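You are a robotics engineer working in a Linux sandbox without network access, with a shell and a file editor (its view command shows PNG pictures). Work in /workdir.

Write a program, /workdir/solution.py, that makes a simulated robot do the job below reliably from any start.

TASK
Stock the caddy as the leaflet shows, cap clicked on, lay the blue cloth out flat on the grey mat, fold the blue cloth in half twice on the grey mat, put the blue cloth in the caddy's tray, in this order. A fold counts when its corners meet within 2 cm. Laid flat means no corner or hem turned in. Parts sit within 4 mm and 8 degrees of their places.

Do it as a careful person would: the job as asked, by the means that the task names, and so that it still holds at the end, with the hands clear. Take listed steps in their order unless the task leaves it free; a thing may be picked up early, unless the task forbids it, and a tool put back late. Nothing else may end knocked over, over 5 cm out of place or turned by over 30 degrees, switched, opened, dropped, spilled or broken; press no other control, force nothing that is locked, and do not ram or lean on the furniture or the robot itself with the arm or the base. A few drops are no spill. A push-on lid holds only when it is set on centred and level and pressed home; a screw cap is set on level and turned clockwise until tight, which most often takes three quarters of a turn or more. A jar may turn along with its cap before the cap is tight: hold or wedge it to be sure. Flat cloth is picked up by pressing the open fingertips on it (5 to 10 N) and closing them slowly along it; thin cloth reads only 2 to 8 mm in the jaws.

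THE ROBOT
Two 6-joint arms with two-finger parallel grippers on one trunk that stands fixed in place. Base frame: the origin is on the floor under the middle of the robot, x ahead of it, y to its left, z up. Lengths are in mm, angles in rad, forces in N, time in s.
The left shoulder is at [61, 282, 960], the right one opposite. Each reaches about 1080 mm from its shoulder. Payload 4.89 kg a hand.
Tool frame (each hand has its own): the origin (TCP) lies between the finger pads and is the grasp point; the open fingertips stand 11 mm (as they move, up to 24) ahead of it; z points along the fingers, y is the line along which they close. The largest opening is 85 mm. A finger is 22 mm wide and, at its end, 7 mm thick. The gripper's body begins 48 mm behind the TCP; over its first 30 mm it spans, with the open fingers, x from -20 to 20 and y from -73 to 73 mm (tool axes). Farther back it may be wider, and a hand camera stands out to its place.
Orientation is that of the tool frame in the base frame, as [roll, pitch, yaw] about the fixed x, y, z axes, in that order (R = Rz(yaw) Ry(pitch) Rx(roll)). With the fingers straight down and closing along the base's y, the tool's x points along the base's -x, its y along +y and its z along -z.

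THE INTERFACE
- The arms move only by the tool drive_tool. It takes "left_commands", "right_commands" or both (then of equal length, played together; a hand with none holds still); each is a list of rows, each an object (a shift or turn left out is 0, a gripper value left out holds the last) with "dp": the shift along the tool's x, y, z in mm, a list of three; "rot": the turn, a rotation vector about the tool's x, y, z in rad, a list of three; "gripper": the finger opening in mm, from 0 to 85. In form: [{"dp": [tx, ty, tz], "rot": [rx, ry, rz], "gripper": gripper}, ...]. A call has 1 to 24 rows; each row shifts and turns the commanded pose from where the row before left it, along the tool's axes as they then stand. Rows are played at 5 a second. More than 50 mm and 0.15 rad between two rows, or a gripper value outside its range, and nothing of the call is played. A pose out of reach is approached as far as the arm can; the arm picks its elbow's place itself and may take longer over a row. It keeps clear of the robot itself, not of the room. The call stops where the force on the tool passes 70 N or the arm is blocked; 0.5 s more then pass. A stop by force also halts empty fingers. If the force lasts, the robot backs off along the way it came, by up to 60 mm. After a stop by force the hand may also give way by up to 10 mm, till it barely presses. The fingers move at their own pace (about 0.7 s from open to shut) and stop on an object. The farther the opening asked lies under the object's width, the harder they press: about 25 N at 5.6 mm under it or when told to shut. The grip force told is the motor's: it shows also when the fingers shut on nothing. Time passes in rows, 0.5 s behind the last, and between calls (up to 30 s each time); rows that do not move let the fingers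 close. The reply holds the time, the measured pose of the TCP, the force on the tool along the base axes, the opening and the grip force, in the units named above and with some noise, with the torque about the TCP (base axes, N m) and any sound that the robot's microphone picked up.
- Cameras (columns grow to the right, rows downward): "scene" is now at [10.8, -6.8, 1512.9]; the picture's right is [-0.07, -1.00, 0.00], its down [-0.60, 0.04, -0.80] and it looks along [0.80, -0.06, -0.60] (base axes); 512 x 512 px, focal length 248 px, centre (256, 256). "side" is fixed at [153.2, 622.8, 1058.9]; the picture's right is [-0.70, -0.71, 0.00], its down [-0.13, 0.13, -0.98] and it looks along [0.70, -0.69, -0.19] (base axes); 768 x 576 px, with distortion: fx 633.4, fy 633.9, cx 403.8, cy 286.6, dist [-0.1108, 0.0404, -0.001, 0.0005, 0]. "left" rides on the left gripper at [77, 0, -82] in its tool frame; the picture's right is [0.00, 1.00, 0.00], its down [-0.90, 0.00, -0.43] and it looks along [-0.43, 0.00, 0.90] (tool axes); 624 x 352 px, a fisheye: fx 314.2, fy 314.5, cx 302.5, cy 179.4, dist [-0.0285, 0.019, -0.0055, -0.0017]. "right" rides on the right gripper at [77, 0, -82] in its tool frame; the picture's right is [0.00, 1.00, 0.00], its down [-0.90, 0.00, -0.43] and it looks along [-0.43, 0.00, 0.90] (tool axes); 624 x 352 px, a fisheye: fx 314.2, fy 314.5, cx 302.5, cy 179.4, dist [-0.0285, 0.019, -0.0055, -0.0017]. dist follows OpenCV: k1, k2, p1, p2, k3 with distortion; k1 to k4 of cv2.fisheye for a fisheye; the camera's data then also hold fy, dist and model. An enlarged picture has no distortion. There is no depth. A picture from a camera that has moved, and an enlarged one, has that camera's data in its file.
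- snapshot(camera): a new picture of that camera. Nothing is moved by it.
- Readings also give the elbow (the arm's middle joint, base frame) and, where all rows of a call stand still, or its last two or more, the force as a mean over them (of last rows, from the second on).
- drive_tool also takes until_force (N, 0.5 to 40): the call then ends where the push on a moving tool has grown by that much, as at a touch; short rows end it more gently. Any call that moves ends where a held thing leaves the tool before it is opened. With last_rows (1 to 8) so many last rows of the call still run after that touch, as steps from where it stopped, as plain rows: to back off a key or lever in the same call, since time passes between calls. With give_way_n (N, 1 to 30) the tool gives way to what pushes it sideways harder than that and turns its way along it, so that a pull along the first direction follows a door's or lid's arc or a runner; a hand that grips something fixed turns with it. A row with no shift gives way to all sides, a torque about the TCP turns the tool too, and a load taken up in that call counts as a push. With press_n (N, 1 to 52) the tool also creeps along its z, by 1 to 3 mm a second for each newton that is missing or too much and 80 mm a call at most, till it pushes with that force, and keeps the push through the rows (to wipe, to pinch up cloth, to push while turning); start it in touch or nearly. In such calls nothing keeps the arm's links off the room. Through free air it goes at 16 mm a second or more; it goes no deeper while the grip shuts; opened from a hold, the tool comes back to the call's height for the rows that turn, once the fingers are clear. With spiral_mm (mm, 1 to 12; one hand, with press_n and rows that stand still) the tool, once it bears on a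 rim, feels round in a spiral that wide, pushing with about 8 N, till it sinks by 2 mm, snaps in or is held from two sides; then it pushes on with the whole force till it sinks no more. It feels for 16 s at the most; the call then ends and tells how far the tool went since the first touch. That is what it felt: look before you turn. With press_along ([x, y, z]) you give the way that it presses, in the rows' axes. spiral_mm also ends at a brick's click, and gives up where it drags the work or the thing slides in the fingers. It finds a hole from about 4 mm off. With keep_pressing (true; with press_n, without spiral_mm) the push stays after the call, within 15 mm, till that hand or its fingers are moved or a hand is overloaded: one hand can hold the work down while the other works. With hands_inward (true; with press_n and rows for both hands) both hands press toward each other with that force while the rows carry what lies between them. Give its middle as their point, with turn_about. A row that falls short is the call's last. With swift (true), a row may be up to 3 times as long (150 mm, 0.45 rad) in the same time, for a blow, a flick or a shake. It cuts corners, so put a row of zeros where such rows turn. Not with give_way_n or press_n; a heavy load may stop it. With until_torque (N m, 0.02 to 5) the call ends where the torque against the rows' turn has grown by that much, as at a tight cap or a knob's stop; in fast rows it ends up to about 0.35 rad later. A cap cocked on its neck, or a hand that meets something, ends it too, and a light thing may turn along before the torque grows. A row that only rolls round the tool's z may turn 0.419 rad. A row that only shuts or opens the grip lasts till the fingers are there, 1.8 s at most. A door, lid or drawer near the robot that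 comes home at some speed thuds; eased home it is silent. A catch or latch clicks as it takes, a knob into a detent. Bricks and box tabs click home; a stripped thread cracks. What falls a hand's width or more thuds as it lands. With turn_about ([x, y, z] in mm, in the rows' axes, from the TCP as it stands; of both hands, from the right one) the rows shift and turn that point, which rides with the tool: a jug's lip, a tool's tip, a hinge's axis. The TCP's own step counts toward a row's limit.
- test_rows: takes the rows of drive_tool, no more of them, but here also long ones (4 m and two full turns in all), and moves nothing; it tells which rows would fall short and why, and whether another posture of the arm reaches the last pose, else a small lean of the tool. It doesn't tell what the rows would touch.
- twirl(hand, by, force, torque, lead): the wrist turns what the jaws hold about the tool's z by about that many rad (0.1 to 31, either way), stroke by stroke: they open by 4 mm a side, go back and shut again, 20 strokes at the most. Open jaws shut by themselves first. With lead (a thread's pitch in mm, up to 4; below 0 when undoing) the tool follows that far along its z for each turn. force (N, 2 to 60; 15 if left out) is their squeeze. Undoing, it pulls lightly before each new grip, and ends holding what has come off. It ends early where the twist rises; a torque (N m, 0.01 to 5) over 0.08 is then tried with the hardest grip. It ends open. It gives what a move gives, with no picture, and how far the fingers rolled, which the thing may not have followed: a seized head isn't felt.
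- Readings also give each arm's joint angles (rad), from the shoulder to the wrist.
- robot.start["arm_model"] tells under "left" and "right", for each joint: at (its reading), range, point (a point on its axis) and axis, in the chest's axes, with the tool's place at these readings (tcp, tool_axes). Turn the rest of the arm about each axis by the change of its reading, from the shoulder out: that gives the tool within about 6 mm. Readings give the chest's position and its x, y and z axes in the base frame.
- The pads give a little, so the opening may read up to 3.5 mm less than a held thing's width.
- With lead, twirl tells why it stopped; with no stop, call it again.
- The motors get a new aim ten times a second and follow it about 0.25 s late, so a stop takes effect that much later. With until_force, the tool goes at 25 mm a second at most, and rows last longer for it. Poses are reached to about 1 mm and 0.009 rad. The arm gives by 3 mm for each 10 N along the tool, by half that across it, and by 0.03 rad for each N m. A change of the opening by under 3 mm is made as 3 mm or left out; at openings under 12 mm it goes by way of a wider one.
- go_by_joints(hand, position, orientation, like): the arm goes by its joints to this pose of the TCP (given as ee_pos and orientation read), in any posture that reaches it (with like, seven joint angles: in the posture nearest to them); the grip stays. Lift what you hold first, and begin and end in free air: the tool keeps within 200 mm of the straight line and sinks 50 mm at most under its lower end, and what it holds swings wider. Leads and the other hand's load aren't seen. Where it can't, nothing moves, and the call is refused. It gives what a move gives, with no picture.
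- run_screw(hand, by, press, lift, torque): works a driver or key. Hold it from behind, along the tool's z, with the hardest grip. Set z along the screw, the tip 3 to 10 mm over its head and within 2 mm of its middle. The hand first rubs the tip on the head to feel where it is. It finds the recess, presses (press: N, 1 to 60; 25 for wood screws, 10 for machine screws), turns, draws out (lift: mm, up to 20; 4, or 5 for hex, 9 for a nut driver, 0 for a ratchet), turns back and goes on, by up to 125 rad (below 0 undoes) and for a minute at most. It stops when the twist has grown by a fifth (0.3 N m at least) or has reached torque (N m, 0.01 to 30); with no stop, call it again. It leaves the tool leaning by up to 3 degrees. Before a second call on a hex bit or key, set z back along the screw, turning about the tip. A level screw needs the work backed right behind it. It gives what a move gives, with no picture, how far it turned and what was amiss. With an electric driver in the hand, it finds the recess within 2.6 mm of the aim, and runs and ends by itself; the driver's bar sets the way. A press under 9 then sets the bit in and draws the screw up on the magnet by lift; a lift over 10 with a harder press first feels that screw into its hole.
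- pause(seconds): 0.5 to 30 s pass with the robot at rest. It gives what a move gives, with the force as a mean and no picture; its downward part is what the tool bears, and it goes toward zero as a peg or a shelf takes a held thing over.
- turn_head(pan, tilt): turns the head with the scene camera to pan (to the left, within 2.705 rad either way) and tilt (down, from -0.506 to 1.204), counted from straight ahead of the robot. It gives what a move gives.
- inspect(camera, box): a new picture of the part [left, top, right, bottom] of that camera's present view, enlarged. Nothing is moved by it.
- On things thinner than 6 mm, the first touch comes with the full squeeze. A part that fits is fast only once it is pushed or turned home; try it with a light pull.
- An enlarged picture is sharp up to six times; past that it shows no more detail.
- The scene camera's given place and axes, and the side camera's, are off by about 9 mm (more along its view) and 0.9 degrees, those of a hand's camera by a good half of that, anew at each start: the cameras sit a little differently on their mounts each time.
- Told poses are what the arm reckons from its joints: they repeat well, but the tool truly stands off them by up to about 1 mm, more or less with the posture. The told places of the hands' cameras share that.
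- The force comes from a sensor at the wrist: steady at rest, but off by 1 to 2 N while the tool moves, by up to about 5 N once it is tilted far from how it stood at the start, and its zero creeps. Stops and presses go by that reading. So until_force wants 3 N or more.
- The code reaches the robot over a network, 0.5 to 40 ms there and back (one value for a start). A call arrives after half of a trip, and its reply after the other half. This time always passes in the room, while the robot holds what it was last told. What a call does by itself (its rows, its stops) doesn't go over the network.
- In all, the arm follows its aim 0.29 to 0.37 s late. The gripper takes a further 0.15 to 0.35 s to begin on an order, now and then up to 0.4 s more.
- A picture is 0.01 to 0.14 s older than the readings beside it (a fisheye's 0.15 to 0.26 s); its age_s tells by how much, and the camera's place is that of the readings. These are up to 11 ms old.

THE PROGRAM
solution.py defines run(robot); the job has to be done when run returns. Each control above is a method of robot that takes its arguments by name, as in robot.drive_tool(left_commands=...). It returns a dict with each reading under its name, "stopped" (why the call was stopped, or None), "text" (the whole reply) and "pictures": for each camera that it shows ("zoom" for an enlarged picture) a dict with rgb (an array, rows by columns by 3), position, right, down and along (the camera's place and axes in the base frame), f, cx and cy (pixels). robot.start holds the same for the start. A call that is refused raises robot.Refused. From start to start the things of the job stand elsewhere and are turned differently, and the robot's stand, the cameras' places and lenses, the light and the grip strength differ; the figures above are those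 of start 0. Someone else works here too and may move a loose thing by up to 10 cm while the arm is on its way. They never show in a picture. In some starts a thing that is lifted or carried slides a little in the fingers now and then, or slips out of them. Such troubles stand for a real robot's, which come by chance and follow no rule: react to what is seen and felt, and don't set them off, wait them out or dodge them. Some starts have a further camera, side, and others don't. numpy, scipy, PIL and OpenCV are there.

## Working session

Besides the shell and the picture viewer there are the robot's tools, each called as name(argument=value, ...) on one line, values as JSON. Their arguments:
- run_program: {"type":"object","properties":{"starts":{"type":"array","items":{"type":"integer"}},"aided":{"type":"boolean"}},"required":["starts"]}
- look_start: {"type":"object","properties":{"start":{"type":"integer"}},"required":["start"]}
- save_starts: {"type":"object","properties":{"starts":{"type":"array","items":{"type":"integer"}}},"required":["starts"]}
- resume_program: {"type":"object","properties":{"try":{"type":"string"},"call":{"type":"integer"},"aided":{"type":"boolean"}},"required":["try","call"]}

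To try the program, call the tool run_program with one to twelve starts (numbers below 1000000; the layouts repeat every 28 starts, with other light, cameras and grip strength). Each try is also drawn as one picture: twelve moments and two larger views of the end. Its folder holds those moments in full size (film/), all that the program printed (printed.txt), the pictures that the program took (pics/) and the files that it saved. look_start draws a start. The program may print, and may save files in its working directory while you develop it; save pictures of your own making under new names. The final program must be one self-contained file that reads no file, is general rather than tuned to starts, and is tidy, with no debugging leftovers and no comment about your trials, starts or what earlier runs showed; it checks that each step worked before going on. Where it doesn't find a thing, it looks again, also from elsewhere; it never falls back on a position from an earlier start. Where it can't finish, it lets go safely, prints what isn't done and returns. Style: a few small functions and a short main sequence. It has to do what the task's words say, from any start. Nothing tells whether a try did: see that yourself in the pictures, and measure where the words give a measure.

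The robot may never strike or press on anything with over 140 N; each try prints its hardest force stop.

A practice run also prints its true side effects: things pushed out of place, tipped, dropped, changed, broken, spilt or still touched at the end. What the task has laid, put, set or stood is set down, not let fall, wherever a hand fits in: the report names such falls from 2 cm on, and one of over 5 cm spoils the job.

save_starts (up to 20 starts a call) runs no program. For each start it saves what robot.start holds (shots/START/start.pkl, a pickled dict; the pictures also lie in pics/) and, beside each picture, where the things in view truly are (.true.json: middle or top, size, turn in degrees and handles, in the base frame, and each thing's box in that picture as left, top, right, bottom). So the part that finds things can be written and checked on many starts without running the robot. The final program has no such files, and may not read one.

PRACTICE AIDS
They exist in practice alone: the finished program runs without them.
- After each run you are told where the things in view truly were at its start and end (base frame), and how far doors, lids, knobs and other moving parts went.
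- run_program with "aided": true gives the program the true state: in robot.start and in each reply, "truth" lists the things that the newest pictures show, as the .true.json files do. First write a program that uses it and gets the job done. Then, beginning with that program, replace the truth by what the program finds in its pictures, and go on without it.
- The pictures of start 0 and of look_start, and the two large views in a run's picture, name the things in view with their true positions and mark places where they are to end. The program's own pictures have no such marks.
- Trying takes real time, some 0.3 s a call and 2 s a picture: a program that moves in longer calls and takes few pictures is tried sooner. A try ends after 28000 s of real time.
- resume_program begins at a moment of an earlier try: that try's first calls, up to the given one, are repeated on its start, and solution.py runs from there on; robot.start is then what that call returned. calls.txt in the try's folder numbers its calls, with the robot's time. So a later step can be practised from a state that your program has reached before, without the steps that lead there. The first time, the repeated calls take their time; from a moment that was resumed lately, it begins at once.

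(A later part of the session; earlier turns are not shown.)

```bash
cd /workdir; cat > /tmp/summ.py <<'E'
import pickle,json,glob,os
for s in range(28):
    d=pickle.load(open(f'shots/{s}/start.pkl','rb'))
    th={}
    for f in sorted(glob.glob(f'shots/{s}/pics/*.true.json')):
        for t in json.load(open(f))['things']: th[t['name']]=t
    print('---',s,list(d['pictures']),d['left_ee_pos'],d['right_ee_pos'],d['chest position'],d['chest axes'][0],d['head pan, tilt'])
    for n,t in th.items():
        if n=='blue cloth': print('  ',n,t['centre'],t['own_corners'],t['top_z'],t['lies_open'])
        else: print('  ',n,t.get('centre',t.get('top')),t['size'],t['yaw'],t.get('tilt'))
E
python3 /tmp/summ.py
```

```text
--- 0 ['scene', 'right', 'left', 'side'] [598.9, 290.5, 1079.1] [534.1, -170.0, 1034.4] [-0.1, 0.1, 959.9] [1.0, -0.0004, 0.0] [-0.07, 0.648]
   screen cleaner [870.0, 331.0, 786.0] [30.0, 30.0, 93.0] -112.0 0
   dust blower [939.0, 270.0, 796.0] [48.0, 48.0, 112.0] -98.0 0
   lens brush [836.0, 212.0, 787.0] [17.0, 17.0, 94.0] -99.0 0
   swab tube [947.0, 328.0, 781.0] [21.0, 21.0, 82.0] -90.0 0
   sprayer cap [975.0, 194.0, 753.0] [25.0, 25.0, 26.0] -81.0 0
   blue cloth [756.0, 256.0, 757.0] [[801.0, 354.0, 741.0], [755.0, 279.0, 741.0], [644.0, 172.0, 741.0], [820.0, 243.0, 741.0]] 790.0 0.21
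   grey mat [825.0, -50.0, 740.0] [400.0, 400.0] -90.0 None
   caddy's tray [775.0, -372.0, 744.0] [210.0, 210.0] -90.0 None
   screen care caddy [800.0, -372.0, 753.0] [216.0, 266.0, 26.0] -90.0 0
--- 1 ['scene', 'right', 'left', 'side'] [668.9, 335.3, 1013.0] [627.5, -149.9, 1054.5] [-0.1, -0.1, 960.1] [1.0, -0.0004, 0.0] [-0.091, 0.815]
   screen cleaner [1001.0, 185.0, 786.0] [30.0, 30.0, 93.0] -68.0 0
   dust blower [864.0, 264.0, 796.0] [48.0, 48.0, 112.0] -91.0 0
   lens brush [948.0, 209.0, 787.0] [17.0, 17.0, 94.0] -77.0 0
   swab tube [855.0, 364.0, 781.0] [21.0, 21.0, 82.0] -53.0 0
   sprayer cap [856.0, 199.0, 753.0] [25.0, 25.0, 26.0] -101.0 0
   blue cloth [756.0, 256.0, 757.0] [[801.0, 354.0, 741.0], [755.0, 279.0, 741.0], [644.0, 172.0, 741.0], [820.0, 243.0, 741.0]] 790.0 0.21
   grey mat [825.0, -50.0, 740.0] [400.0, 400.0] -90.0 None
   caddy's tray [775.0, -372.0, 744.0] [210.0, 210.0] -90.0 None
   screen care caddy [800.0, -372.0, 753.0] [216.0, 266.0, 26.0] -90.0 0
--- 2 ['scene', 'right', 'left', 'side'] [506.1, 240.9, 1070.4] [611.7, -234.5, 1062.9] [-0.0, -0.0, 960.0] [1.0, -0.0004, 0.0] [-0.037, 0.642]
   screen cleaner [837.0, 355.0, 786.0] [30.0, 30.0, 93.0] -72.0 0
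   dust blower [867.0, 267.0, 796.0] [48.0, 48.0, 112.0] -64.0 0
   lens brush [825.0, 197.0, 787.0] [17.0, 17.0, 94.0] -100.0 0
   swab tube [951.0, 243.0, 781.0] [21.0, 21.0, 82.0] -56.0 0
   sprayer cap [921.0, 175.0, 753.0] [25.0, 25.0, 26.0] -79.0 0
   blue cloth [756.0, 256.0, 757.0] [[801.0, 354.0, 741.0], [755.0, 279.0, 741.0], [644.0, 172.0, 741.0], [820.0, 243.0, 741.0]] 790.0 0.21
   grey mat [825.0, -50.0, 740.0] [400.0, 400.0] -90.0 None
   caddy's tray [775.0, -372.0, 744.0] [210.0, 210.0] -90.0 None
   screen care caddy [800.0, -372.0, 753.0] [216.0, 266.0, 26.0] -90.0 0
--- 3 ['scene', 'right', 'left', 'side'] [594.0, 254.1, 986.8] [612.3, -177.4, 983.5] [0.0, -0.0, 960.1] [1.0, -0.0004, 0.0] [-0.038, 0.534]
   screen cleaner [1017.0, 274.0, 786.0] [30.0, 30.0, 93.0] -91.0 0
   dust blower [879.0, 230.0, 796.0] [48.0, 48.0, 112.0] -98.0 0
   lens brush [944.0, 190.0, 787.0] [17.0, 17.0, 94.0] -130.0 0
   swab tube [958.0, 297.0, 781.0] [21.0, 21.0, 82.0] -54.0 0
   sprayer cap [826.0, 161.0, 753.0] [25.0, 25.0, 26.0] -88.0 0
   blue cloth [756.0, 256.0, 757.0] [[801.0, 354.0, 741.0], [755.0, 279.0, 741.0], [644.0, 172.0, 741.0], [820.0, 243.0, 741.0]] 790.0 0.21
   grey mat [825.0, -50.0, 740.0] [400.0, 400.0] -90.0 None
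   caddy's tray [775.0, -372.0, 744.0] [210.0, 210.0] -90.0 None
   screen care caddy [800.0, -372.0, 753.0] [216.0, 266.0, 26.0] -90.0 0
--- 4 ['scene', 'right', 'left', 'side'] [512.6, 310.2, 1004.1] [529.8, -183.4, 1078.2] [0.2, -0.0, 960.1] [1.0, 0.0, 0.0] [-0.037, 0.768]
   screen cleaner [833.0, 322.0, 786.0] [30.0, 30.0, 93.0] -112.0 0
   dust blower [911.0, 234.0, 796.0] [48.0, 48.0, 112.0] -111.0 0
   lens brush [918.0, 172.0, 787.0] [17.0, 17.0, 94.0] -79.0 0
   swab tube [946.0, 350.0, 781.0] [21.0, 21.0, 82.0] -123.0 0
   sprayer cap [835.0, 187.0, 753.0] [25.0, 25.0, 26.0] -81.0 0
   blue cloth [756.0, 257.0, 757.0] [[800.0, 354.0, 741.0], [754.0, 279.0, 741.0], [644.0, 172.0, 741.0], [820.0, 243.0, 741.0]] 790.0 0.21
   grey mat [825.0, -50.0, 740.0] [400.0, 400.0] -90.0 None
   caddy's tray [775.0, -372.0, 744.0] [210.0, 210.0] -90.0 None
--- 5 ['scene', 'right', 'left', 'side'] [642.7, 327.9, 1014.5] [635.5, -140.9, 1023.8] [0.1, -0.0, 960.0] [1.0, -0.0004, 0.0] [-0.084, 0.62]
   screen cleaner [871.0, 349.0, 786.0] [30.0, 30.0, 93.0] -117.0 0
   dust blower [857.0, 277.0, 796.0] [48.0, 48.0, 112.0] -107.0 0
   lens brush [900.0, 216.0, 787.0] [17.0, 17.0, 94.0] -90.0 0
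   swab tube [1006.0, 361.0, 781.0] [21.0, 21.0, 82.0] -85.0 0
   sprayer cap [865.0, 166.0, 753.0] [25.0, 25.0, 26.0] -99.0 0
   blue cloth [756.0, 256.0, 757.0] [[801.0, 354.0, 741.0], [755.0, 279.0, 741.0], [644.0, 172.0, 741.0], [820.0, 243.0, 741.0]] 790.0 0.21
   grey mat [825.0, -50.0, 740.0] [400.0, 400.0] -90.0 None
   caddy's tray [775.0, -372.0, 744.0] [210.0, 210.0] -90.0 None
   screen care caddy [800.0, -372.0, 753.0] [216.0, 266.0, 26.0] -90.0 0
--- 6 ['scene', 'right', 'left', 'side'] [620.0, 284.9, 1106.2] [576.0, -144.1, 1015.1] [-0.2, -0.0, 960.0] [1.0, -0.0004, 0.0] [-0.133, 0.728]
   screen cleaner [945.0, 303.0, 786.0] [30.0, 30.0, 93.0] -123.0 0
   dust blower [941.0, 228.0, 796.0] [48.0, 48.0, 112.0] -82.0 0
   lens brush [830.0, 167.0, 787.0] [17.0, 17.0, 94.0] -58.0 0
   swab tube [824.0, 351.0, 781.0] [21.0, 21.0, 82.0] -59.0 0
   sprayer cap [848.0, 224.0, 753.0] [25.0, 25.0, 26.0] -79.0 0
   blue cloth [756.0, 256.0, 757.0] [[801.0, 354.0, 741.0], [755.0, 279.0, 741.0], [644.0, 172.0, 741.0], [820.0, 243.0, 741.0]] 790.0 0.21
   grey mat [825.0, -50.0, 740.0] [400.0, 400.0] -90.0 None
   caddy's tray [775.0, -372.0, 744.0] [210.0, 210.0] -90.0 None
   screen care caddy [800.0, -372.0, 753.0] [216.0, 266.0, 26.0] -90.0 0
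--- 7 ['scene', 'right', 'left', 'side'] [573.7, 281.0, 1067.4] [575.5, -158.0, 1026.5] [0.0, 0.0, 960.0] [1.0, -0.0004, 0.0] [-0.089, 0.621]
   screen cleaner [868.0, 356.0, 786.0] [30.0, 30.0, 93.0] -71.0 0
   dust blower [886.0, 280.0, 796.0] [48.0, 48.0, 112.0] -78.0 0
   lens brush [824.0, 203.0, 787.0] [17.0, 17.0, 94.0] -101.0 0
   swab tube [1014.0, 339.0, 781.0] [21.0, 21.0, 82.0] -62.0 0
   sprayer cap [878.0, 191.0, 753.0] [25.0, 25.0, 26.0] -72.0 0
   blue cloth [756.0, 256.0, 757.0] [[801.0, 354.0, 741.0], [755.0, 279.0, 741.0], [644.0, 172.0, 741.0], [820.0, 243.0, 741.0]] 790.0 0.21
   grey mat [825.0, -50.0, 740.0] [400.0, 400.0] -90.0 None
   caddy's tray [775.0, -372.0, 744.0] [210.0, 210.0] -90.0 None
   screen care caddy [800.0, -372.0, 753.0] [216.0, 266.0, 26.0] -90.0 0
--- 8 ['scene', 'right', 'left', 'side'] [540.9, 305.5, 1082.8] [677.8, -267.5, 1054.9] [0.1, 0.0, 960.1] [1.0, -0.0004, 0.0] [0.012, 0.634]
   screen cleaner [841.0, 284.0, 786.0] [30.0, 30.0, 93.0] -52.0 0
   dust blower [947.0, 229.0, 796.0] [48.0, 48.0, 112.0] -85.0 0
   lens brush [868.0, 213.0, 787.0] [17.0, 17.0, 94.0] -62.0 0
   swab tube [917.0, 282.0, 781.0] [21.0, 21.0, 82.0] -92.0 0
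   sprayer cap [823.0, 184.0, 753.0] [25.0, 25.0, 26.0] -79.0 0
   blue cloth [756.0, 256.0, 757.0] [[801.0, 354.0, 741.0], [755.0, 279.0, 741.0], [644.0, 172.0, 741.0], [820.0, 243.0, 741.0]] 790.0 0.21
   grey mat [825.0, -50.0, 740.0] [400.0, 400.0] -90.0 None
   caddy's tray [775.0, -372.0, 744.0] [210.0, 210.0] -90.0 None
   screen care caddy [800.0, -372.0, 753.0] [216.0, 266.0, 26.0] -90.0 0
--- 9 ['scene', 'right', 'left', 'side'] [624.3, 390.0, 981.9] [539.7, -152.1, 1051.5] [-0.1, 0.1, 960.1] [1.0, -0.0004, 0.0] [-0.049, 0.539]
   screen cleaner [833.0, 190.0, 786.0] [30.0, 30.0, 93.0] -98.0 0
   dust blower [927.0, 246.0, 796.0] [48.0, 48.0, 112.0] -68.0 0
   lens brush [978.0, 187.0, 787.0] [17.0, 17.0, 94.0] -103.0 0
   swab tube [858.0, 281.0, 781.0] [21.0, 21.0, 82.0] -81.0 0
   sprayer cap [899.0, 161.0, 753.0] [25.0, 25.0, 26.0] -85.0 0
   blue cloth [756.0, 256.0, 757.0] [[801.0, 354.0, 741.0], [755.0, 279.0, 741.0], [644.0, 172.0, 741.0], [820.0, 243.0, 741.0]] 790.0 0.21
   grey mat [825.0, -50.0, 740.0] [400.0, 400.0] -90.0 None
   caddy's tray [775.0, -372.0, 744.0] [210.0, 210.0] -90.0 None
--- 10 ['scene', 'right', 'left', 'side'] [624.6, 302.2, 1062.3] [584.5, -176.5, 1006.1] [-0.1, 0.0, 959.9] [1.0, -0.0004, 0.0] [-0.042, 0.592]
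   screen cleaner [850.0, 239.0, 786.0] [30.0, 30.0, 93.0] -103.0 0
   dust blower [923.0, 257.0, 796.0] [48.0, 48.0, 112.0] -53.0 0
   lens brush [946.0, 166.0, 787.0] [17.0, 17.0, 94.0] -95.0 0
   swab tube [1038.0, 342.0, 781.0] [21.0, 21.0, 82.0] -116.0 0
   sprayer cap [884.0, 161.0, 753.0] [25.0, 25.0, 26.0] -74.0 0
   blue cloth [756.0, 256.0, 757.0] [[801.0, 354.0, 741.0], [755.0, 279.0, 741.0], [644.0, 172.0, 741.0], [820.0, 243.0, 741.0]] 790.0 0.21
   grey mat [825.0, -50.0, 740.0] [400.0, 400.0] -90.0 None
   caddy's tray [775.0, -372.0, 744.0] [210.0, 210.0] -90.0 None
   screen care caddy [800.0, -372.0, 753.0] [216.0, 266.0, 26.0] -90.0 0
--- 11 ['scene', 'right', 'left', 'side'] [713.9, 335.3, 987.4] [537.5, -158.0, 1065.2] [0.1, 0.2, 960.1] [1.0, -0.0004, 0.0] [-0.04, 0.702]
   screen cleaner [1026.0, 309.0, 786.0] [30.0, 30.0, 93.0] -79.0 0
   dust blower [897.0, 282.0, 796.0] [48.0, 48.0, 112.0] -85.0 0
   lens brush [806.0, 174.0, 787.0] [17.0, 17.0, 94.0] -102.0 0
   swab tube [957.0, 357.0, 781.0] [21.0, 21.0, 82.0] -78.0 0
   sprayer cap [937.0, 170.0, 753.0] [25.0, 25.0, 26.0] -103.0 0
   blue cloth [756.0, 256.0, 757.0] [[801.0, 354.0, 741.0], [755.0, 279.0, 741.0], [644.0, 172.0, 741.0], [820.0, 243.0, 741.0]] 790.0 0.21
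   grey mat [825.0, -50.0, 740.0] [400.0, 400.0] -90.0 None
   caddy's tray [775.0, -372.0, 744.0] [210.0, 210.0] -90.0 None
--- 12 ['scene', 'right', 'left', 'side'] [521.2, 325.9, 984.1] [532.9, -174.0, 1066.7] [0.1, 0.0, 960.1] [1.0, -0.0004, 0.0] [-0.031, 0.623]
   screen cleaner [1013.0, 310.0, 786.0] [30.0, 30.0, 93.0] -97.0 0
   dust blower [940.0, 214.0, 796.0] [48.0, 48.0, 112.0] -97.0 0
   lens brush [869.0, 226.0, 787.0] [17.0, 17.0, 94.0] -82.0 0
   swab tube [901.0, 284.0, 781.0] [21.0, 21.0, 82.0] -70.0 0
   sprayer cap [840.0, 173.0, 753.0] [25.0, 25.0, 26.0] -73.0 0
   blue cloth [756.0, 256.0, 757.0] [[801.0, 354.0, 741.0], [755.0, 279.0, 741.0], [644.0, 172.0, 741.0], [820.0, 243.0, 741.0]] 790.0 0.21
   grey mat [825.0, -50.0, 740.0] [400.0, 400.0] -90.0 None
   caddy's tray [775.0, -372.0, 744.0] [210.0, 210.0] -90.0 None
--- 13 ['scene', 'right', 'left', 'side'] [643.4, 281.4, 1060.6] [642.3, -157.5, 980.6] [-0.0, -0.0, 959.9] [1.0, -0.0004, 0.0] [-0.087, 0.677]
   screen cleaner [916.0, 299.0, 786.0] [30.0, 30.0, 93.0] -79.0 0
   dust blower [863.0, 237.0, 796.0] [48.0, 48.0, 112.0] -76.0 0
   lens brush [950.0, 206.0, 787.0] [17.0, 17.0, 94.0] -115.0 0
   swab tube [980.0, 343.0, 781.0] [21.0, 21.0, 82.0] -63.0 0
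   sprayer cap [819.0, 174.0, 753.0] [25.0, 25.0, 26.0] -65.0 0
   blue cloth [756.0, 256.0, 757.0] [[801.0, 354.0, 741.0], [755.0, 279.0, 741.0], [644.0, 172.0, 741.0], [820.0, 243.0, 741.0]] 790.0 0.21
   grey mat [825.0, -50.0, 740.0] [400.0, 400.0] -90.0 None
   caddy's tray [775.0, -372.0, 744.0] [210.0, 210.0] -90.0 None
   screen care caddy [800.0, -372.0, 753.0] [216.0, 266.0, 26.0] -90.0 0
--- 14 ['scene', 'right', 'left', 'side'] [524.0, 337.9, 1082.2] [661.8, -185.7, 1029.5] [0.1, 0.2, 960.0] [1.0, -0.0004, 0.0] [-0.089, 0.604]
   screen cleaner [869.0, 309.0, 786.0] [30.0, 30.0, 93.0] -97.0 0
   dust blower [936.0, 276.0, 796.0] [48.0, 48.0, 112.0] -93.0 0
   lens brush [999.0, 180.0, 787.0] [17.0, 17.0, 94.0] -64.0 0
   swab tube [906.0, 386.0, 781.0] [21.0, 21.0, 82.0] -90.0 0
   sprayer cap [836.0, 210.0, 753.0] [25.0, 25.0, 26.0] -71.0 0
   blue cloth [756.0, 256.0, 757.0] [[801.0, 354.0, 741.0], [755.0, 279.0, 741.0], [644.0, 172.0, 741.0], [820.0, 243.0, 741.0]] 790.0 0.21
   grey mat [825.0, -50.0, 740.0] [400.0, 400.0] -90.0 None
   caddy's tray [775.0, -372.0, 744.0] [210.0, 210.0] -90.0 None
   screen care caddy [800.0, -372.0, 753.0] [216.0, 266.0, 26.0] -90.0 0
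--- 15 ['scene', 'right', 'left', 'side'] [563.6, 379.0, 987.2] [532.6, -174.6, 1036.0] [0.1, -0.1, 960.1] [1.0, -0.0004, 0.0] [-0.077, 0.611]
   screen cleaner [866.0, 301.0, 786.0] [30.0, 30.0, 93.0] -108.0 0
   dust blower [1015.0, 248.0, 796.0] [48.0, 48.0, 112.0] -104.0 0
   lens brush [935.0, 163.0, 787.0] [17.0, 17.0, 94.0] -90.0 0
   swab tube [852.0, 244.0, 781.0] [21.0, 21.0, 82.0] -81.0 0
   sprayer cap [862.0, 166.0, 753.0] [25.0, 25.0, 26.0] -72.0 0
   blue cloth [756.0, 256.0, 757.0] [[801.0, 354.0, 741.0], [755.0, 279.0, 741.0], [644.0, 172.0, 741.0], [820.0, 243.0, 741.0]] 790.0 0.21
   grey mat [825.0, -50.0, 740.0] [400.0, 400.0] -90.0 None
   caddy's tray [775.0, -372.0, 744.0] [210.0, 210.0] -90.0 None
   screen care caddy [800.0, -372.0, 753.0] [216.0, 266.0, 26.0] -90.0 0
--- 16 ['scene', 'right', 'left', 'side'] [686.5, 400.6, 1040.3] [626.0, -227.9, 1070.9] [0.0, -0.0, 960.1] [1.0, -0.0004, 0.0] [-0.016, 0.745]
   screen cleaner [837.0, 293.0, 786.0] [30.0, 30.0, 93.0] -98.0 0
   dust blower [898.0, 281.0, 796.0] [48.0, 48.0, 112.0] -104.0 0
   lens brush [944.0, 192.0, 787.0] [17.0, 17.0, 94.0] -86.0 0
   swab tube [871.0, 369.0, 781.0] [21.0, 21.0, 82.0] -53.0 0
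   sprayer cap [862.0, 179.0, 753.0] [25.0, 25.0, 26.0] -121.0 0
   blue cloth [756.0, 256.0, 757.0] [[801.0, 354.0, 741.0], [755.0, 279.0, 741.0], [644.0, 172.0, 741.0], [820.0, 243.0, 741.0]] 790.0 0.21
   grey mat [825.0, -50.0, 740.0] [400.0, 400.0] -90.0 None
   caddy's tray [775.0, -372.0, 744.0] [210.0, 210.0] -90.0 None
   screen care caddy [800.0, -372.0, 753.0] [216.0, 266.0, 26.0] -90.0 0
--- 17 ['scene', 'right', 'left', 'side'] [497.0, 259.2, 1074.5] [570.4, -216.7, 986.9] [-0.0, -0.1, 960.0] [1.0, -0.0004, 0.0] [-0.115, 0.787]
   screen cleaner [840.0, 335.0, 786.0] [30.0, 30.0, 93.0] -57.0 0
   dust blower [1006.0, 187.0, 796.0] [48.0, 48.0, 112.0] -88.0 0
   lens brush [917.0, 214.0, 787.0] [17.0, 17.0, 94.0] -105.0 0
   swab tube [864.0, 236.0, 781.0] [21.0, 21.0, 82.0] -101.0 0
   sprayer cap [919.0, 164.0, 753.0] [25.0, 25.0, 26.0] -65.0 0
   blue cloth [756.0, 256.0, 757.0] [[801.0, 354.0, 741.0], [755.0, 279.0, 741.0], [644.0, 172.0, 741.0], [820.0, 243.0, 741.0]] 790.0 0.21
   grey mat [825.0, -50.0, 740.0] [400.0, 400.0] -90.0 None
   caddy's tray [775.0, -372.0, 744.0] [210.0, 210.0] -90.0 None
   screen care caddy [800.0, -372.0, 753.0] [216.0, 266.0, 26.0] -90.0 0
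--- 18 ['scene', 'right', 'left', 'side'] [662.9, 339.0, 1000.7] [540.2, -149.3, 974.3] [0.0, -0.1, 960.1] [1.0, -0.0004, 0.0] [-0.089, 0.623]
   screen cleaner [859.0, 222.0, 786.0] [30.0, 30.0, 93.0] -96.0 0
   dust blower [921.0, 229.0, 796.0] [48.0, 48.0, 112.0] -101.0 0
   lens brush [947.0, 171.0, 787.0] [17.0, 17.0, 94.0] -90.0 0
   swab tube [908.0, 359.0, 781.0] [21.0, 21.0, 82.0] -111.0 0
   sprayer cap [907.0, 167.0, 753.0] [25.0, 25.0, 26.0] -87.0 0
   blue cloth [756.0, 256.0, 757.0] [[801.0, 354.0, 741.0], [755.0, 279.0, 741.0], [644.0, 172.0, 741.0], [820.0, 243.0, 741.0]] 790.0 0.21
   grey mat [825.0, -50.0, 740.0] [400.0, 400.0] -90.0 None
   caddy's tray [775.0, -372.0, 744.0] [210.0, 210.0] -90.0 None
   screen care caddy [800.0, -372.0, 753.0] [216.0, 266.0, 26.0] -90.0 0
--- 19 ['scene', 'right', 'left', 'side'] [633.8, 336.8, 1060.1] [606.8, -133.4, 1030.5] [0.0, 0.2, 960.0] [1.0, -0.0004, 0.0] [0.023, 0.646]
   screen cleaner [900.0, 293.0, 786.0] [30.0, 30.0, 93.0] -76.0 0
   dust blower [890.0, 230.0, 796.0] [48.0, 48.0, 112.0] -88.0 0
   lens brush [943.0, 202.0, 787.0] [17.0, 17.0, 94.0] -98.0 0
   swab tube [1033.0, 336.0, 781.0] [21.0, 21.0, 82.0] -85.0 0
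   sprayer cap [810.0, 174.0, 753.0] [25.0, 25.0, 26.0] -78.0 0
   blue cloth [756.0, 256.0, 757.0] [[801.0, 354.0, 741.0], [755.0, 279.0, 741.0], [644.0, 172.0, 741.0], [820.0, 243.0, 741.0]] 790.0 0.21
   grey mat [825.0, -50.0, 740.0] [400.0, 400.0] -90.0 None
   caddy's tray [775.0, -372.0, 744.0] [210.0, 210.0] -90.0 None
   screen care caddy [800.0, -372.0, 753.0] [216.0, 266.0, 26.0] -90.0 0
--- 20 ['scene', 'right', 'left', 'side'] [570.9, 367.5, 1004.7] [540.5, -146.2, 1063.0] [-0.1, 0.0, 960.0] [1.0, -0.0004, 0.0] [-0.028, 0.915]
   screen cleaner [811.0, 163.0, 786.0] [30.0, 30.0, 93.0] -76.0 0
   dust blower [876.0, 276.0, 796.0] [48.0, 48.0, 112.0] -93.0 0
   lens brush [917.0, 212.0, 787.0] [17.0, 17.0, 94.0] -68.0 0
   swab tube [969.0, 244.0, 781.0] [21.0, 21.0, 82.0] -89.0 0
   sprayer cap [874.0, 203.0, 753.0] [25.0, 25.0, 26.0] -75.0 0
   blue cloth [756.0, 256.0, 757.0] [[801.0, 354.0, 741.0], [755.0, 279.0, 741.0], [644.0, 172.0, 741.0], [820.0, 243.0, 741.0]] 790.0 0.21
   grey mat [825.0, -50.0, 740.0] [400.0, 400.0] -90.0 None
   caddy's tray [775.0, -372.0, 744.0] [210.0, 210.0] -90.0 None
--- 21 ['scene', 'right', 'left', 'side'] [685.8, 388.3, 1006.1] [664.4, -261.7, 988.5] [0.1, -0.1, 960.0] [1.0, -0.0004, 0.0] [-0.03, 0.691]
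   screen cleaner [865.0, 265.0, 786.0] [30.0, 30.0, 93.0] -121.0 0
   dust blower [964.0, 250.0, 796.0] [48.0, 48.0, 112.0] -74.0 0
   lens brush [921.0, 162.0, 787.0] [17.0, 17.0, 94.0] -79.0 0
   swab tube [950.0, 346.0, 781.0] [21.0, 21.0, 82.0] -96.0 0
   sprayer cap [880.0, 183.0, 753.0] [25.0, 25.0, 26.0] -98.0 0
   blue cloth [756.0, 256.0, 757.0] [[801.0, 354.0, 741.0], [755.0, 279.0, 741.0], [644.0, 172.0, 741.0], [820.0, 243.0, 741.0]] 790.0 0.21
   grey mat [825.0, -50.0, 740.0] [400.0, 400.0] -90.0 None
   caddy's tray [775.0, -372.0, 744.0] [210.0, 210.0] -90.0 None
   screen care caddy [800.0, -372.0, 753.0] [216.0, 266.0, 26.0] -90.0 0
--- 22 ['scene', 'right', 'left', 'side'] [649.9, 356.1, 992.9] [681.8, -246.7, 1029.3] [-0.0, -0.2, 960.0] [1.0, -0.0004, 0.0] [-0.031, 0.735]
   screen cleaner [1030.0, 191.0, 786.0] [30.0, 30.0, 93.0] -51.0 0
   dust blower [931.0, 260.0, 796.0] [48.0, 48.0, 112.0] -96.0 0
   lens brush [831.0, 207.0, 787.0] [17.0, 17.0, 94.0] -124.0 0
   swab tube [914.0, 354.0, 781.0] [21.0, 21.0, 82.0] -109.0 0
   sprayer cap [952.0, 182.0, 753.0] [25.0, 25.0, 26.0] -122.0 0
   blue cloth [756.0, 256.0, 757.0] [[801.0, 354.0, 741.0], [755.0, 279.0, 741.0], [644.0, 172.0, 741.0], [820.0, 243.0, 741.0]] 790.0 0.21
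   grey mat [825.0, -50.0, 740.0] [400.0, 400.0] -90.0 None
   caddy's tray [775.0, -372.0, 744.0] [210.0, 210.0] -90.0 None
   screen care caddy [800.0, -372.0, 753.0] [216.0, 266.0, 26.0] -90.0 0
--- 23 ['scene', 'right', 'left', 'side'] [527.7, 290.6, 1078.4] [636.4, -253.2, 1084.1] [-0.0, -0.1, 959.9] [1.0, -0.0004, 0.0] [0.002, 0.763]
   screen cleaner [908.0, 287.0, 786.0] [30.0, 30.0, 93.0] -112.0 0
   dust blower [1001.0, 167.0, 796.0] [48.0, 48.0, 112.0] -100.0 0
   lens brush [924.0, 210.0, 787.0] [17.0, 17.0, 94.0] -84.0 0
   swab tube [981.0, 360.0, 781.0] [21.0, 21.0, 82.0] -69.0 0
   sprayer cap [836.0, 222.0, 753.0] [25.0, 25.0, 26.0] -82.0 0
   blue cloth [756.0, 256.0, 757.0] [[801.0, 354.0, 741.0], [755.0, 279.0, 741.0], [644.0, 172.0, 741.0], [820.0, 243.0, 741.0]] 790.0 0.21
   grey mat [825.0, -50.0, 740.0] [400.0, 400.0] -90.0 None
   caddy's tray [775.0, -372.0, 744.0] [210.0, 210.0] -90.0 None
   screen care caddy [800.0, -372.0, 753.0] [216.0, 266.0, 26.0] -90.0 0
--- 24 ['scene', 'right', 'left', 'side'] [703.0, 337.2, 997.0] [544.3, -133.3, 987.7] [-0.0, 0.2, 960.0] [1.0, -0.0004, 0.0] [-0.045, 0.789]
   screen cleaner [972.0, 298.0, 786.0] [30.0, 30.0, 93.0] -62.0 0
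   dust blower [905.0, 245.0, 796.0] [48.0, 48.0, 112.0] -85.0 0
   lens brush [935.0, 174.0, 787.0] [17.0, 17.0, 94.0] -92.0 0
   swab tube [859.0, 341.0, 781.0] [21.0, 21.0, 82.0] -66.0 0
   sprayer cap [835.0, 171.0, 753.0] [25.0, 25.0, 26.0] -85.0 0
   blue cloth [756.0, 256.0, 757.0] [[801.0, 354.0, 741.0], [755.0, 279.0, 741.0], [644.0, 172.0, 741.0], [820.0, 243.0, 741.0]] 790.0 0.21
   grey mat [825.0, -50.0, 740.0] [400.0, 400.0] -90.0 None
   caddy's tray [775.0, -372.0, 744.0] [210.0, 210.0] -90.0 None
   screen care caddy [800.0, -372.0, 753.0] [216.0, 266.0, 26.0] -90.0 0
--- 25 ['scene', 'right', 'left', 'side'] [584.4, 273.1, 1070.4] [643.6, -188.2, 999.0] [-0.1, -0.1, 960.2] [1.0, -0.0004, 0.0] [-0.079, 0.579]
   screen cleaner [905.0, 289.0, 786.0] [30.0, 30.0, 93.0] -92.0 0
   dust blower [1005.0, 171.0, 796.0] [48.0, 48.0, 112.0] -91.0 0
   lens brush [828.0, 180.0, 787.0] [17.0, 17.0, 94.0] -81.0 0
   swab tube [854.0, 394.0, 781.0] [21.0, 21.0, 82.0] -104.0 0
   sprayer cap [943.0, 205.0, 753.0] [25.0, 25.0, 26.0] -68.0 0
   blue cloth [756.0, 256.0, 757.0] [[801.0, 354.0, 741.0], [755.0, 279.0, 741.0], [644.0, 172.0, 741.0], [820.0, 243.0, 741.0]] 790.0 0.21
   grey mat [825.0, -50.0, 740.0] [400.0, 400.0] -90.0 None
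   caddy's tray [775.0, -372.0, 744.0] [210.0, 210.0] -90.0 None
   screen care caddy [800.0, -372.0, 753.0] [216.0, 266.0, 26.0] -90.0 0
--- 26 ['scene', 'right', 'left', 'side'] [690.5, 382.2, 1047.4] [707.8, -246.4, 1007.1] [-0.3, 0.1, 960.0] [1.0, -0.0004, 0.0] [-0.019, 0.7]
   screen cleaner [932.0, 308.0, 786.0] [30.0, 30.0, 93.0] -115.0 0
   dust blower [863.0, 282.0, 796.0] [48.0, 48.0, 112.0] -110.0 0
   lens brush [935.0, 169.0, 787.0] [17.0, 17.0, 94.0] -102.0 0
   swab tube [917.0, 367.0, 781.0] [21.0, 21.0, 82.0] -75.0 0
   sprayer cap [828.0, 169.0, 753.0] [25.0, 25.0, 26.0] -108.0 0
   blue cloth [756.0, 256.0, 757.0] [[801.0, 354.0, 741.0], [755.0, 279.0, 741.0], [644.0, 172.0, 741.0], [820.0, 243.0, 741.0]] 790.0 0.21
   grey mat [825.0, -50.0, 740.0] [400.0, 400.0] -90.0 None
   caddy's tray [775.0, -372.0, 744.0] [210.0, 210.0] -90.0 None
   screen care caddy [800.0, -372.0, 753.0] [216.0, 266.0, 26.0] -90.0 0
--- 27 ['scene', 'right', 'left', 'side'] [592.9, 376.6, 983.0] [543.6, -135.6, 1084.9] [-0.1, 0.1, 960.0] [1.0, -0.0004, 0.0] [-0.131, 0.838]
   screen cleaner [833.0, 202.0, 786.0] [30.0, 30.0, 93.0] -88.0 0
   dust blower [902.0, 281.0, 796.0] [48.0, 48.0, 112.0] -96.0 0
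   lens brush [956.0, 180.0, 787.0] [17.0, 17.0, 94.0] -123.0 0
   swab tube [836.0, 260.0, 781.0] [21.0, 21.0, 82.0] -74.0 0
   sprayer cap [885.0, 198.0, 753.0] [25.0, 25.0, 26.0] -108.0 0
   blue cloth [756.0, 256.0, 757.0] [[801.0, 354.0, 741.0], [755.0, 279.0, 741.0], [644.0, 172.0, 741.0], [820.0, 243.0, 741.0]] 790.0 0.21
   grey mat [825.0, -50.0, 740.0] [400.0, 400.0] -90.0 None
   caddy's tray [775.0, -372.0, 744.0] [210.0, 210.0] -90.0 None
```

```bash
cd /workdir; mkdir -p view; python3 -c "
import pickle,numpy as np,cv2
from PIL import Image
for k,rng in enumerate([range(0,12),range(12,24),range(24,28)]):
    ims=[]
    for s in rng:
        d=pickle.load(open(f'shots/{s}/start.pkl','rb'))
        im=d['pictures']['scene']['rgb'][130:390,60:452].copy()
        im=cv2.resize(im,None,fx=1.5,fy=1.5,interpolation=cv2.INTER_CUBIC)
        cv2.putText(im,str(s),(5,25),0,0.9,(255,255,0),2)
        ims.append(im)
    while len(ims)%3: ims.append(ims[0]*0)
    Image.fromarray(np.vstack([np.hstack(ims[i:i+3]) for i in range(0,len(ims),3)])).save(f'view/scenes{k}.png')
"
```

```text
(no output)
```

View /workdir/view/scenes0.png

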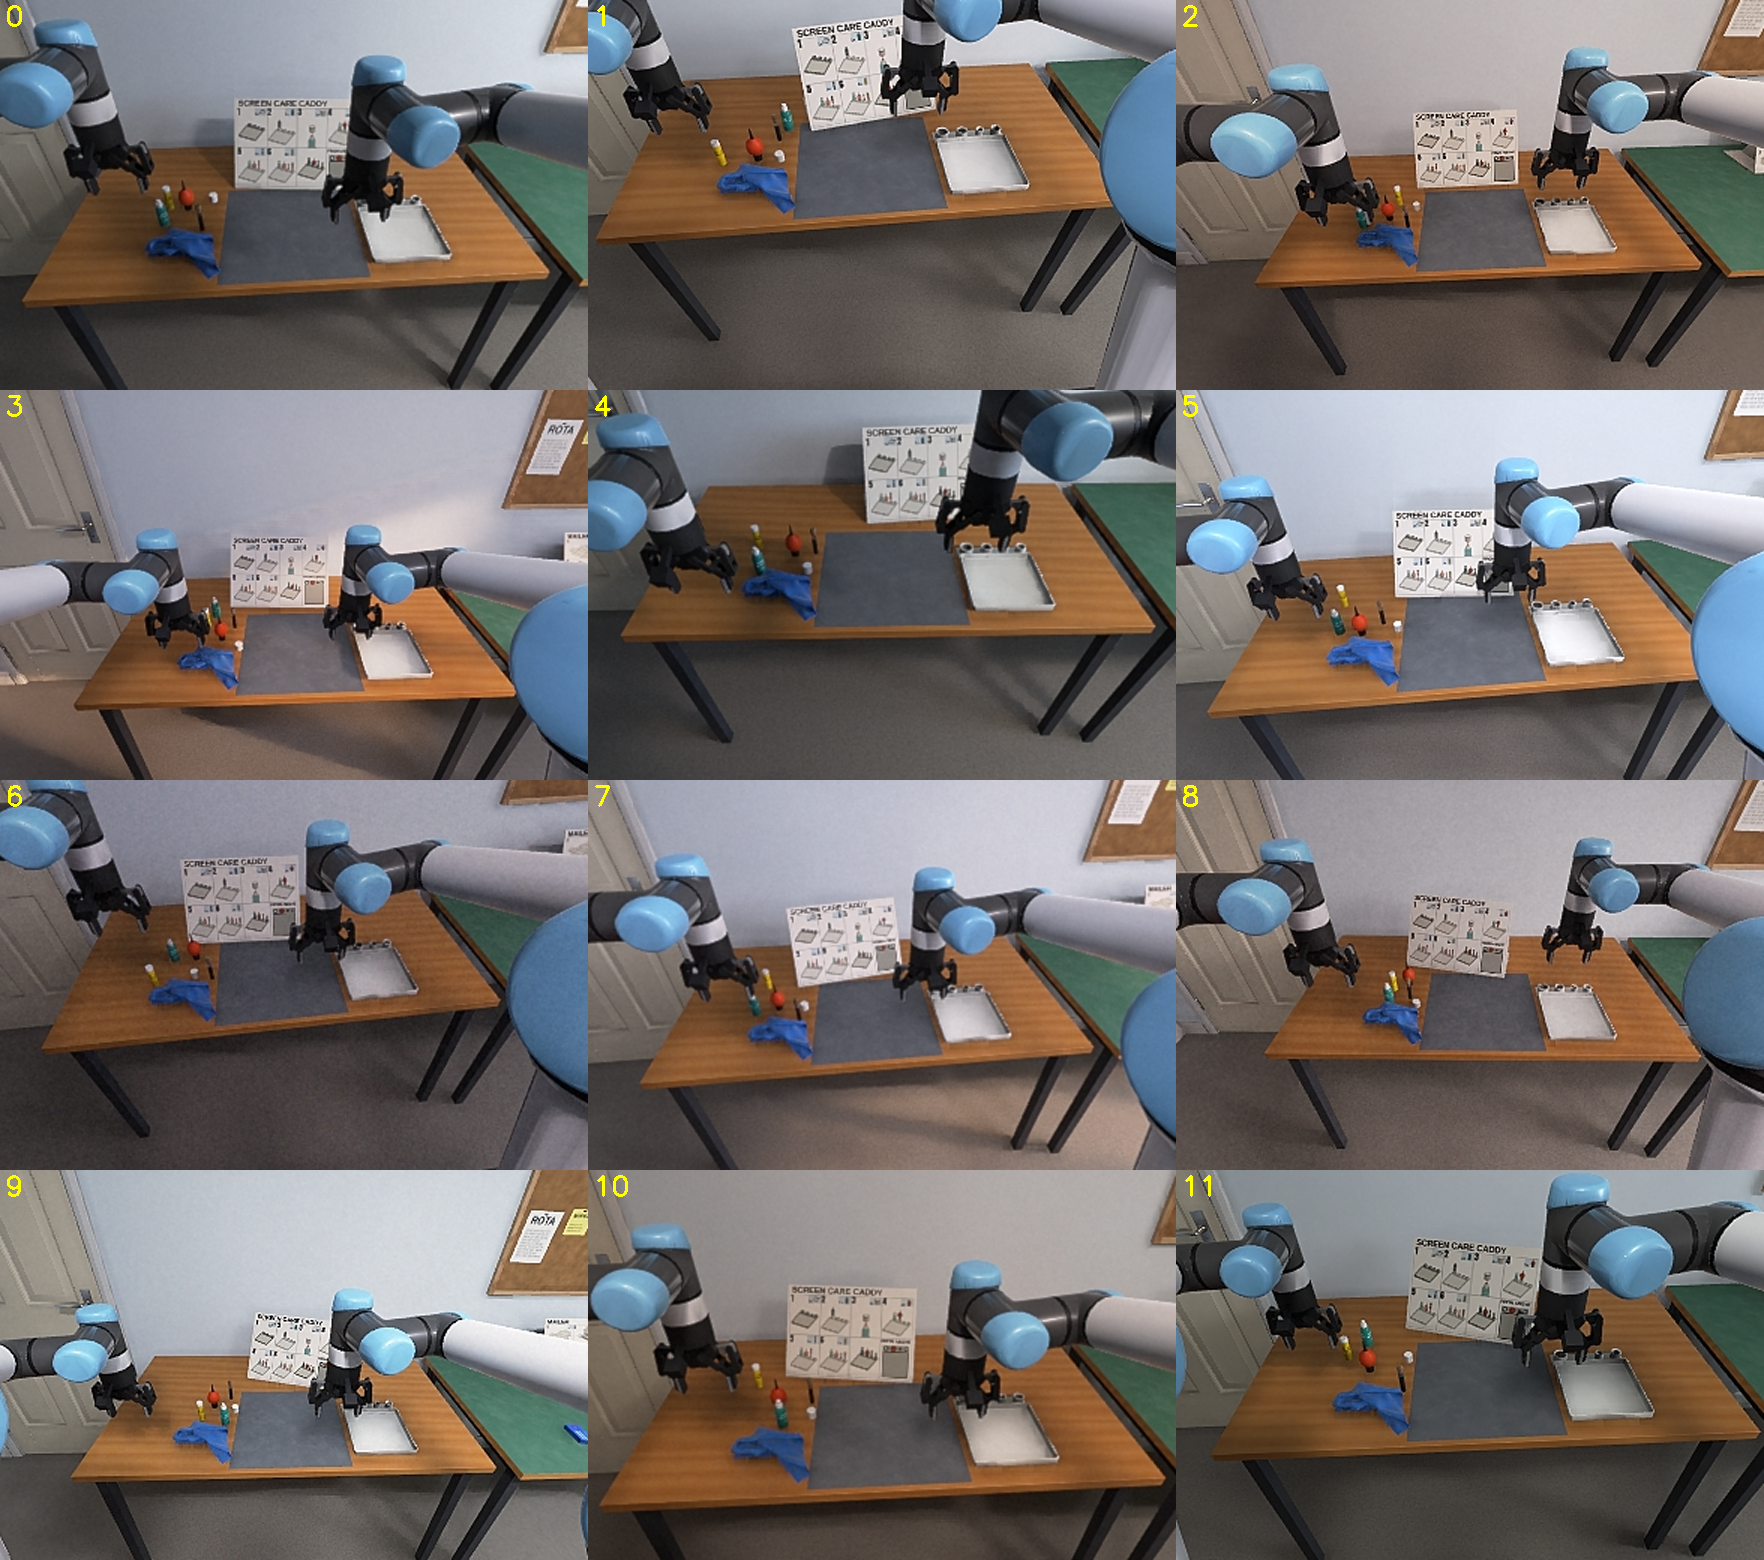

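```bash
cd /workdir; mkdir -p dev; cat > dev/base.py <<'E'
import numpy as np, cv2, pickle, time
from scipy.spatial.transform import Rotation as Rot

def down(yaw=0.0, lean=0.0):
    """Tool pointing down; yaw 0 closes along y; lean tips the fingers forward (about the closing axis)."""
    R0 = np.array([[-1., 0, 0], [0, 1, 0], [0, 0, -1]])
    return Rot.from_euler('z', yaw).as_matrix() @ R0 @ Rot.from_euler('y', lean).as_matrix()

class Bot:
    def __init__(s, robot):
        s.r = robot; s.last = robot.start; s.n = 0
        s.cmd = {h: s.pose(h) for h in ('left', 'right')}
    def pose(s, h):
        return np.array(s.last[h + '_ee_pos'], float), Rot.from_euler('xyz', s.last[h + '_orientation']).as_matrix()
    def rows(s, h, p, R, n):
        p0, R0 = s.pose(h)
        rv = Rot.from_matrix(R0.T @ R).as_rotvec() / n
        out = []; Rk = R0
        for k in range(n):
            out.append({'dp': (Rk.T @ (p - p0) / n).tolist(), 'rot': rv.tolist()})
            Rk = Rk @ Rot.from_rotvec(rv).as_matrix()
        return out
    def move(s, step=45, grip=None, **kw):
        tg = {h: kw.pop(h) for h in ('left', 'right') if h in kw}
        n = 1
        for h, (p, R) in tg.items():
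            p0, R0 = s.pose(h)
            n = max(n, int(np.ceil(np.linalg.norm(np.array(p) - p0) / step)), int(np.ceil(Rot.from_matrix(R0.T @ R).magnitude() / 0.14)))
        rows = {h + '_commands': s.rows(h, np.array(p, float), R, n) for h, (p, R) in tg.items()}
        if grip is not None:
            for v in rows.values(): v[0]['gripper'] = grip
        for i in range(0, n, 24):
            s.last = s.r.drive_tool(**{k: v[i:i + 24] for k, v in rows.items()}, **kw)
            if s.last['stopped']: print('stopped', s.last['stopped']); break
        return s.last
E
cat > /tmp/e1.py <<'E'
def run(robot):
    b = Bot(robot)
    t=time.time()
    r=b.move(left=([600,450,1100],down()), right=([600,-500,1100],down()))
    print(r['text']); print(list(r['pictures']), time.time()-t)
    r=robot.turn_head(pan=-0.05,tilt=0.7); print(r['text'], list(r['pictures']))
    t=time.time()
    r=robot.snapshot(camera='scene'); print(r['text'], list(r['pictures']), time.time()-t)
    r=robot.inspect(camera='scene',box=[190,160,310,250]); print(r['text'], {k:(v.shape if k=='rgb' else v) for k,v in r['pictures']['zoom'].items()})
    r=robot.inspect(camera='scene',box=[280,220,380,320])
    r=robot.inspect(camera='scene',box=[130,210,230,310])
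    r=robot.inspect(camera='side',box=[190,180,440,380]);print(r['text'], {k:(v.shape if k=='rgb' else v) for k,v in r['pictures']['zoom'].items()})
    r=robot.inspect(camera='side',box=[110,310,290,450])
    r=robot.inspect(camera='side',box=[440,280,640,380])
    b.move(left=([850,270,1020],down()), right=([860,-370,920],down()))
    r=robot.snapshot(camera='left'); print(r['text'])
    r=robot.snapshot(camera='right')
    r=robot.inspect(camera='left',box=[200,50,420,300]);print(r['text'], {k:(v.shape if k=='rgb' else v) for k,v in r['pictures']['zoom'].items()})
    r=robot.inspect(camera='right',box=[150,0,470,250])
    b.move(right=([880,-50,920],down(0,-0.7)))
    r=robot.snapshot(camera='right')
    r=robot.inspect(camera='right',box=[150,0,470,250])
E
cat dev/base.py /tmp/e1.py > solution.py
```

```text
(no output)
```

run_program(starts=[0], aided=true)

```text
start 0: the program ran to its end; ended at 8 s after 17 calls; force stops 0; side effects: none; picture: runs/003_start0/film.png
truly, at the start (base frame, mm): screen cleaner middle [870.0, 331.0, 786.0], turned -112.0 degrees; dust blower middle [939.0, 270.0, 796.0], turned -98.0 degrees; lens brush middle [836.0, 212.0, 787.0], turned -99.0 degrees; swab tube middle [947.0, 328.0, 781.0], turned -90.0 degrees; sprayer cap middle [975.0, 194.0, 753.0], turned -81.0 degrees; blue cloth middle [756.0, 256.0, 757.0], its own corners [[801.0, 354.0, 741.0], [755.0, 279.0, 741.0], [644.0, 172.0, 741.0], [820.0, 243.0, 741.0]], 21% lying open; grey mat top [825.0, -50.0, 740.0], turned -90.0 degrees; caddy's tray top [775.0, -372.0, 744.0], turned -90.0 degrees; screen care caddy middle [800.0, -372.0, 753.0], turned -90.0 degrees
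truly, at the end (base frame, mm): screen cleaner middle [870.0, 331.0, 786.0], turned -112.0 degrees; dust blower middle [939.0, 270.0, 796.0], turned -98.0 degrees; lens brush middle [836.0, 212.0, 787.0], turned -99.0 degrees; swab tube middle [947.0, 328.0, 781.0], turned -90.0 degrees; sprayer cap middle [975.0, 194.0, 753.0], turned -81.0 degrees; blue cloth middle [756.0, 256.0, 757.0], its own corners [[801.0, 354.0, 741.0], [755.0, 279.0, 741.0], [644.0, 172.0, 741.0], [820.0, 243.0, 741.0]], 21% lying open; grey mat top [825.0, -50.0, 740.0], turned -90.0 degrees; caddy's tray top [775.0, -372.0, 744.0], turned -90.0 degrees; leaflet middle [1110.0, -91.0, 873.0], turned -95.0 degrees; screen care caddy middle [800.0, -372.0, 753.0], turned -90.0 degrees
 3.141]
left_wrist_force: [0.3, 1.0, -0.7]
left_torque: [-0.15, 0.02, 0.0]
left_gripper_width: 85.0
left_grasp_force: 0.0
left_joint angles: [-0.305, 0.08, 0.0, 1.597, 1.677, 1.569, -0.307]
left_elbow: [94.0, 423.0, 1384.0]
right_ee_pos: [600.3, -500.1, 1099.8]
right_orientation: [3.138, 0.0, -3.141]
right_wrist_force: [-0.4, 0.5, 0.3]
right_torque: [-0.07, -0.05, -0.02]
right_gripper_width: 85.0
right_grasp_force: 0.2
right_joint angles: [-0.396, 0.094, 0.0, 1.581, 1.674, 1.567, -0.396]
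right_elbow: [98.9, -429.2, 1382.9]
left joints allow a turn about the tool's z of: [2.618, -3.316]
right joints allow a turn about the tool's z of: [3.316, -2.618]
chest position: [-0.1, 0.2, 959.9]
chest axes: [[1.0, 0.0, 0.0], [0.0, 1.0, -0.0001], [0.0, 0.0001, 1.0]]
head pan, tilt: [-0.07, 0.648]
[] 1.6519372463226318
time_s: 3.4
left_ee_pos: [599.8, 449.3, 1099.8]
left_orientation: [3.142, 0.0, 3.141]
left_wrist_force: [0.4, 0.7, -0.8]
left_torque: [-0.11, 0.03, 0.0]
left_gripper_width: 85.0
left_grasp_force: 0.0
left_joint angles: [-0.305, 0.08, 0.0, 1.599, 1.677, 1.571, -0.305]
left_elbow: [94.0, 423.0, 1384.0]
right_ee_pos: [600.3, -499.7, 1099.6]
right_orientation: [3.141, 0.0, 3.14]
right_wrist_force: [-0.1, 0.3, 0.1]
right_torque: [-0.03, 0.0, -0.02]
right_gripper_width: 85.0
right_grasp_force: 0.0
right_joint angles: [-0.394, 0.094, 0.0, 1.583, 1.677, 1.571, -0.393]
right_elbow: [98.9, -429.2, 1382.9]
chest position: [-0.1, 0.1, 959.9]
chest axes: [[1.0, 0.0, 0.0], [0.0, 1.0, 0.0], [0.0, 0.0, 1.0]]
head pan, tilt: [-0.052, 0.698] []
taken ['scene'] 0.9379818439483643
4.27 times; it has an f, cx and cy of its own {'position': array([   8.7,   -5. , 1508.1]), 'right': array([-0.0522, -0.9986,  0.    ]), 'down': array([-0.6415,  0.0336, -0.7664]), 'along': array([ 0.7654, -0.04  , -0.6424]), 'f': 1057.4, 'cx': 281.6, 'cy': 473.6, 'age_s': 0.042, 'rgb': (512, 512, 3)}
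2.84 times; it has an f, cx and cy of its own {'position': array([ 153.2,  622.8, 1058.9]), 'right': array([-0.704 , -0.7102,  0.    ]), 'down': array([-0.1348,  0.1337, -0.9818]), 'along': array([ 0.6973, -0.6912, -0.1899]), 'f': 1797.7, 'cx': 640.6, 'cy': 306.6, 'age_s': 0.038, 'rgb': (576, 768, 3)}
taken
2.23 times; it has an f, cx and cy of its own {'position': array([ 774. ,  269.8, 1101.3]), 'right': array([0.0011, 1.    , 0.0017]), 'down': array([ 0.9034, -0.0018,  0.4289]), 'along': array([ 0.429 ,  0.001 , -0.9034]), 'f': 699.4, 'cx': 291.2, 'cy': 324.2, 'age_s': 0.182, 'rgb': (624, 624, 3)}
```

```bash
cd /workdir; ls -R runs/003_start0; cat runs/003_start0/calls.txt | cut -c1-200
```

```text
runs/003_start0:
calls.txt
film
film.png
pics
printed.txt
solution.py

runs/003_start0/film:
00_0s.png
01_0s.png
02_0s.png
03_3s.png
04_3s.png
05_3s.png
06_3s.png
07_3s.png
08_3s.png
09_8s.png
10_8s.png
11_8s.png

runs/003_start0/pics:
000_left.json
000_left.png
000_right.json
000_right.png
000_scene.json
000_scene.png
000_side.json
000_side.png
003_scene.json
003_scene.png
004_zoom.json
004_zoom.png
005_zoom.json
005_zoom.png
006_zoom.json
006_zoom.png
007_zoom.json
007_zoom.png
008_zoom.json
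008_zoom.png
009_zoom.json
009_zoom.png
011_left.json
011_left.png
012_right.json
012_right.png
013_zoom.json
013_zoom.png
014_zoom.json
014_zoom.png
016_right.json
016_right.png
017_zoom.json
017_zoom.png
1 2.3 s drive_tool
2 3.4 s turn_head
3 3.4 s snapshot
4 3.4 s inspect
5 3.4 s inspect
6 3.5 s inspect
7 3.5 s inspect
8 3.5 s inspect
9 3.6 s inspect
10 5.8 s drive_tool
11 5.8 s snapshot
12 5.9 s snapshot
13 5.9 s inspect
14 6.0 s inspect
15 8.2 s drive_tool
16 8.2 s snapshot
17 8.2 s inspect
```

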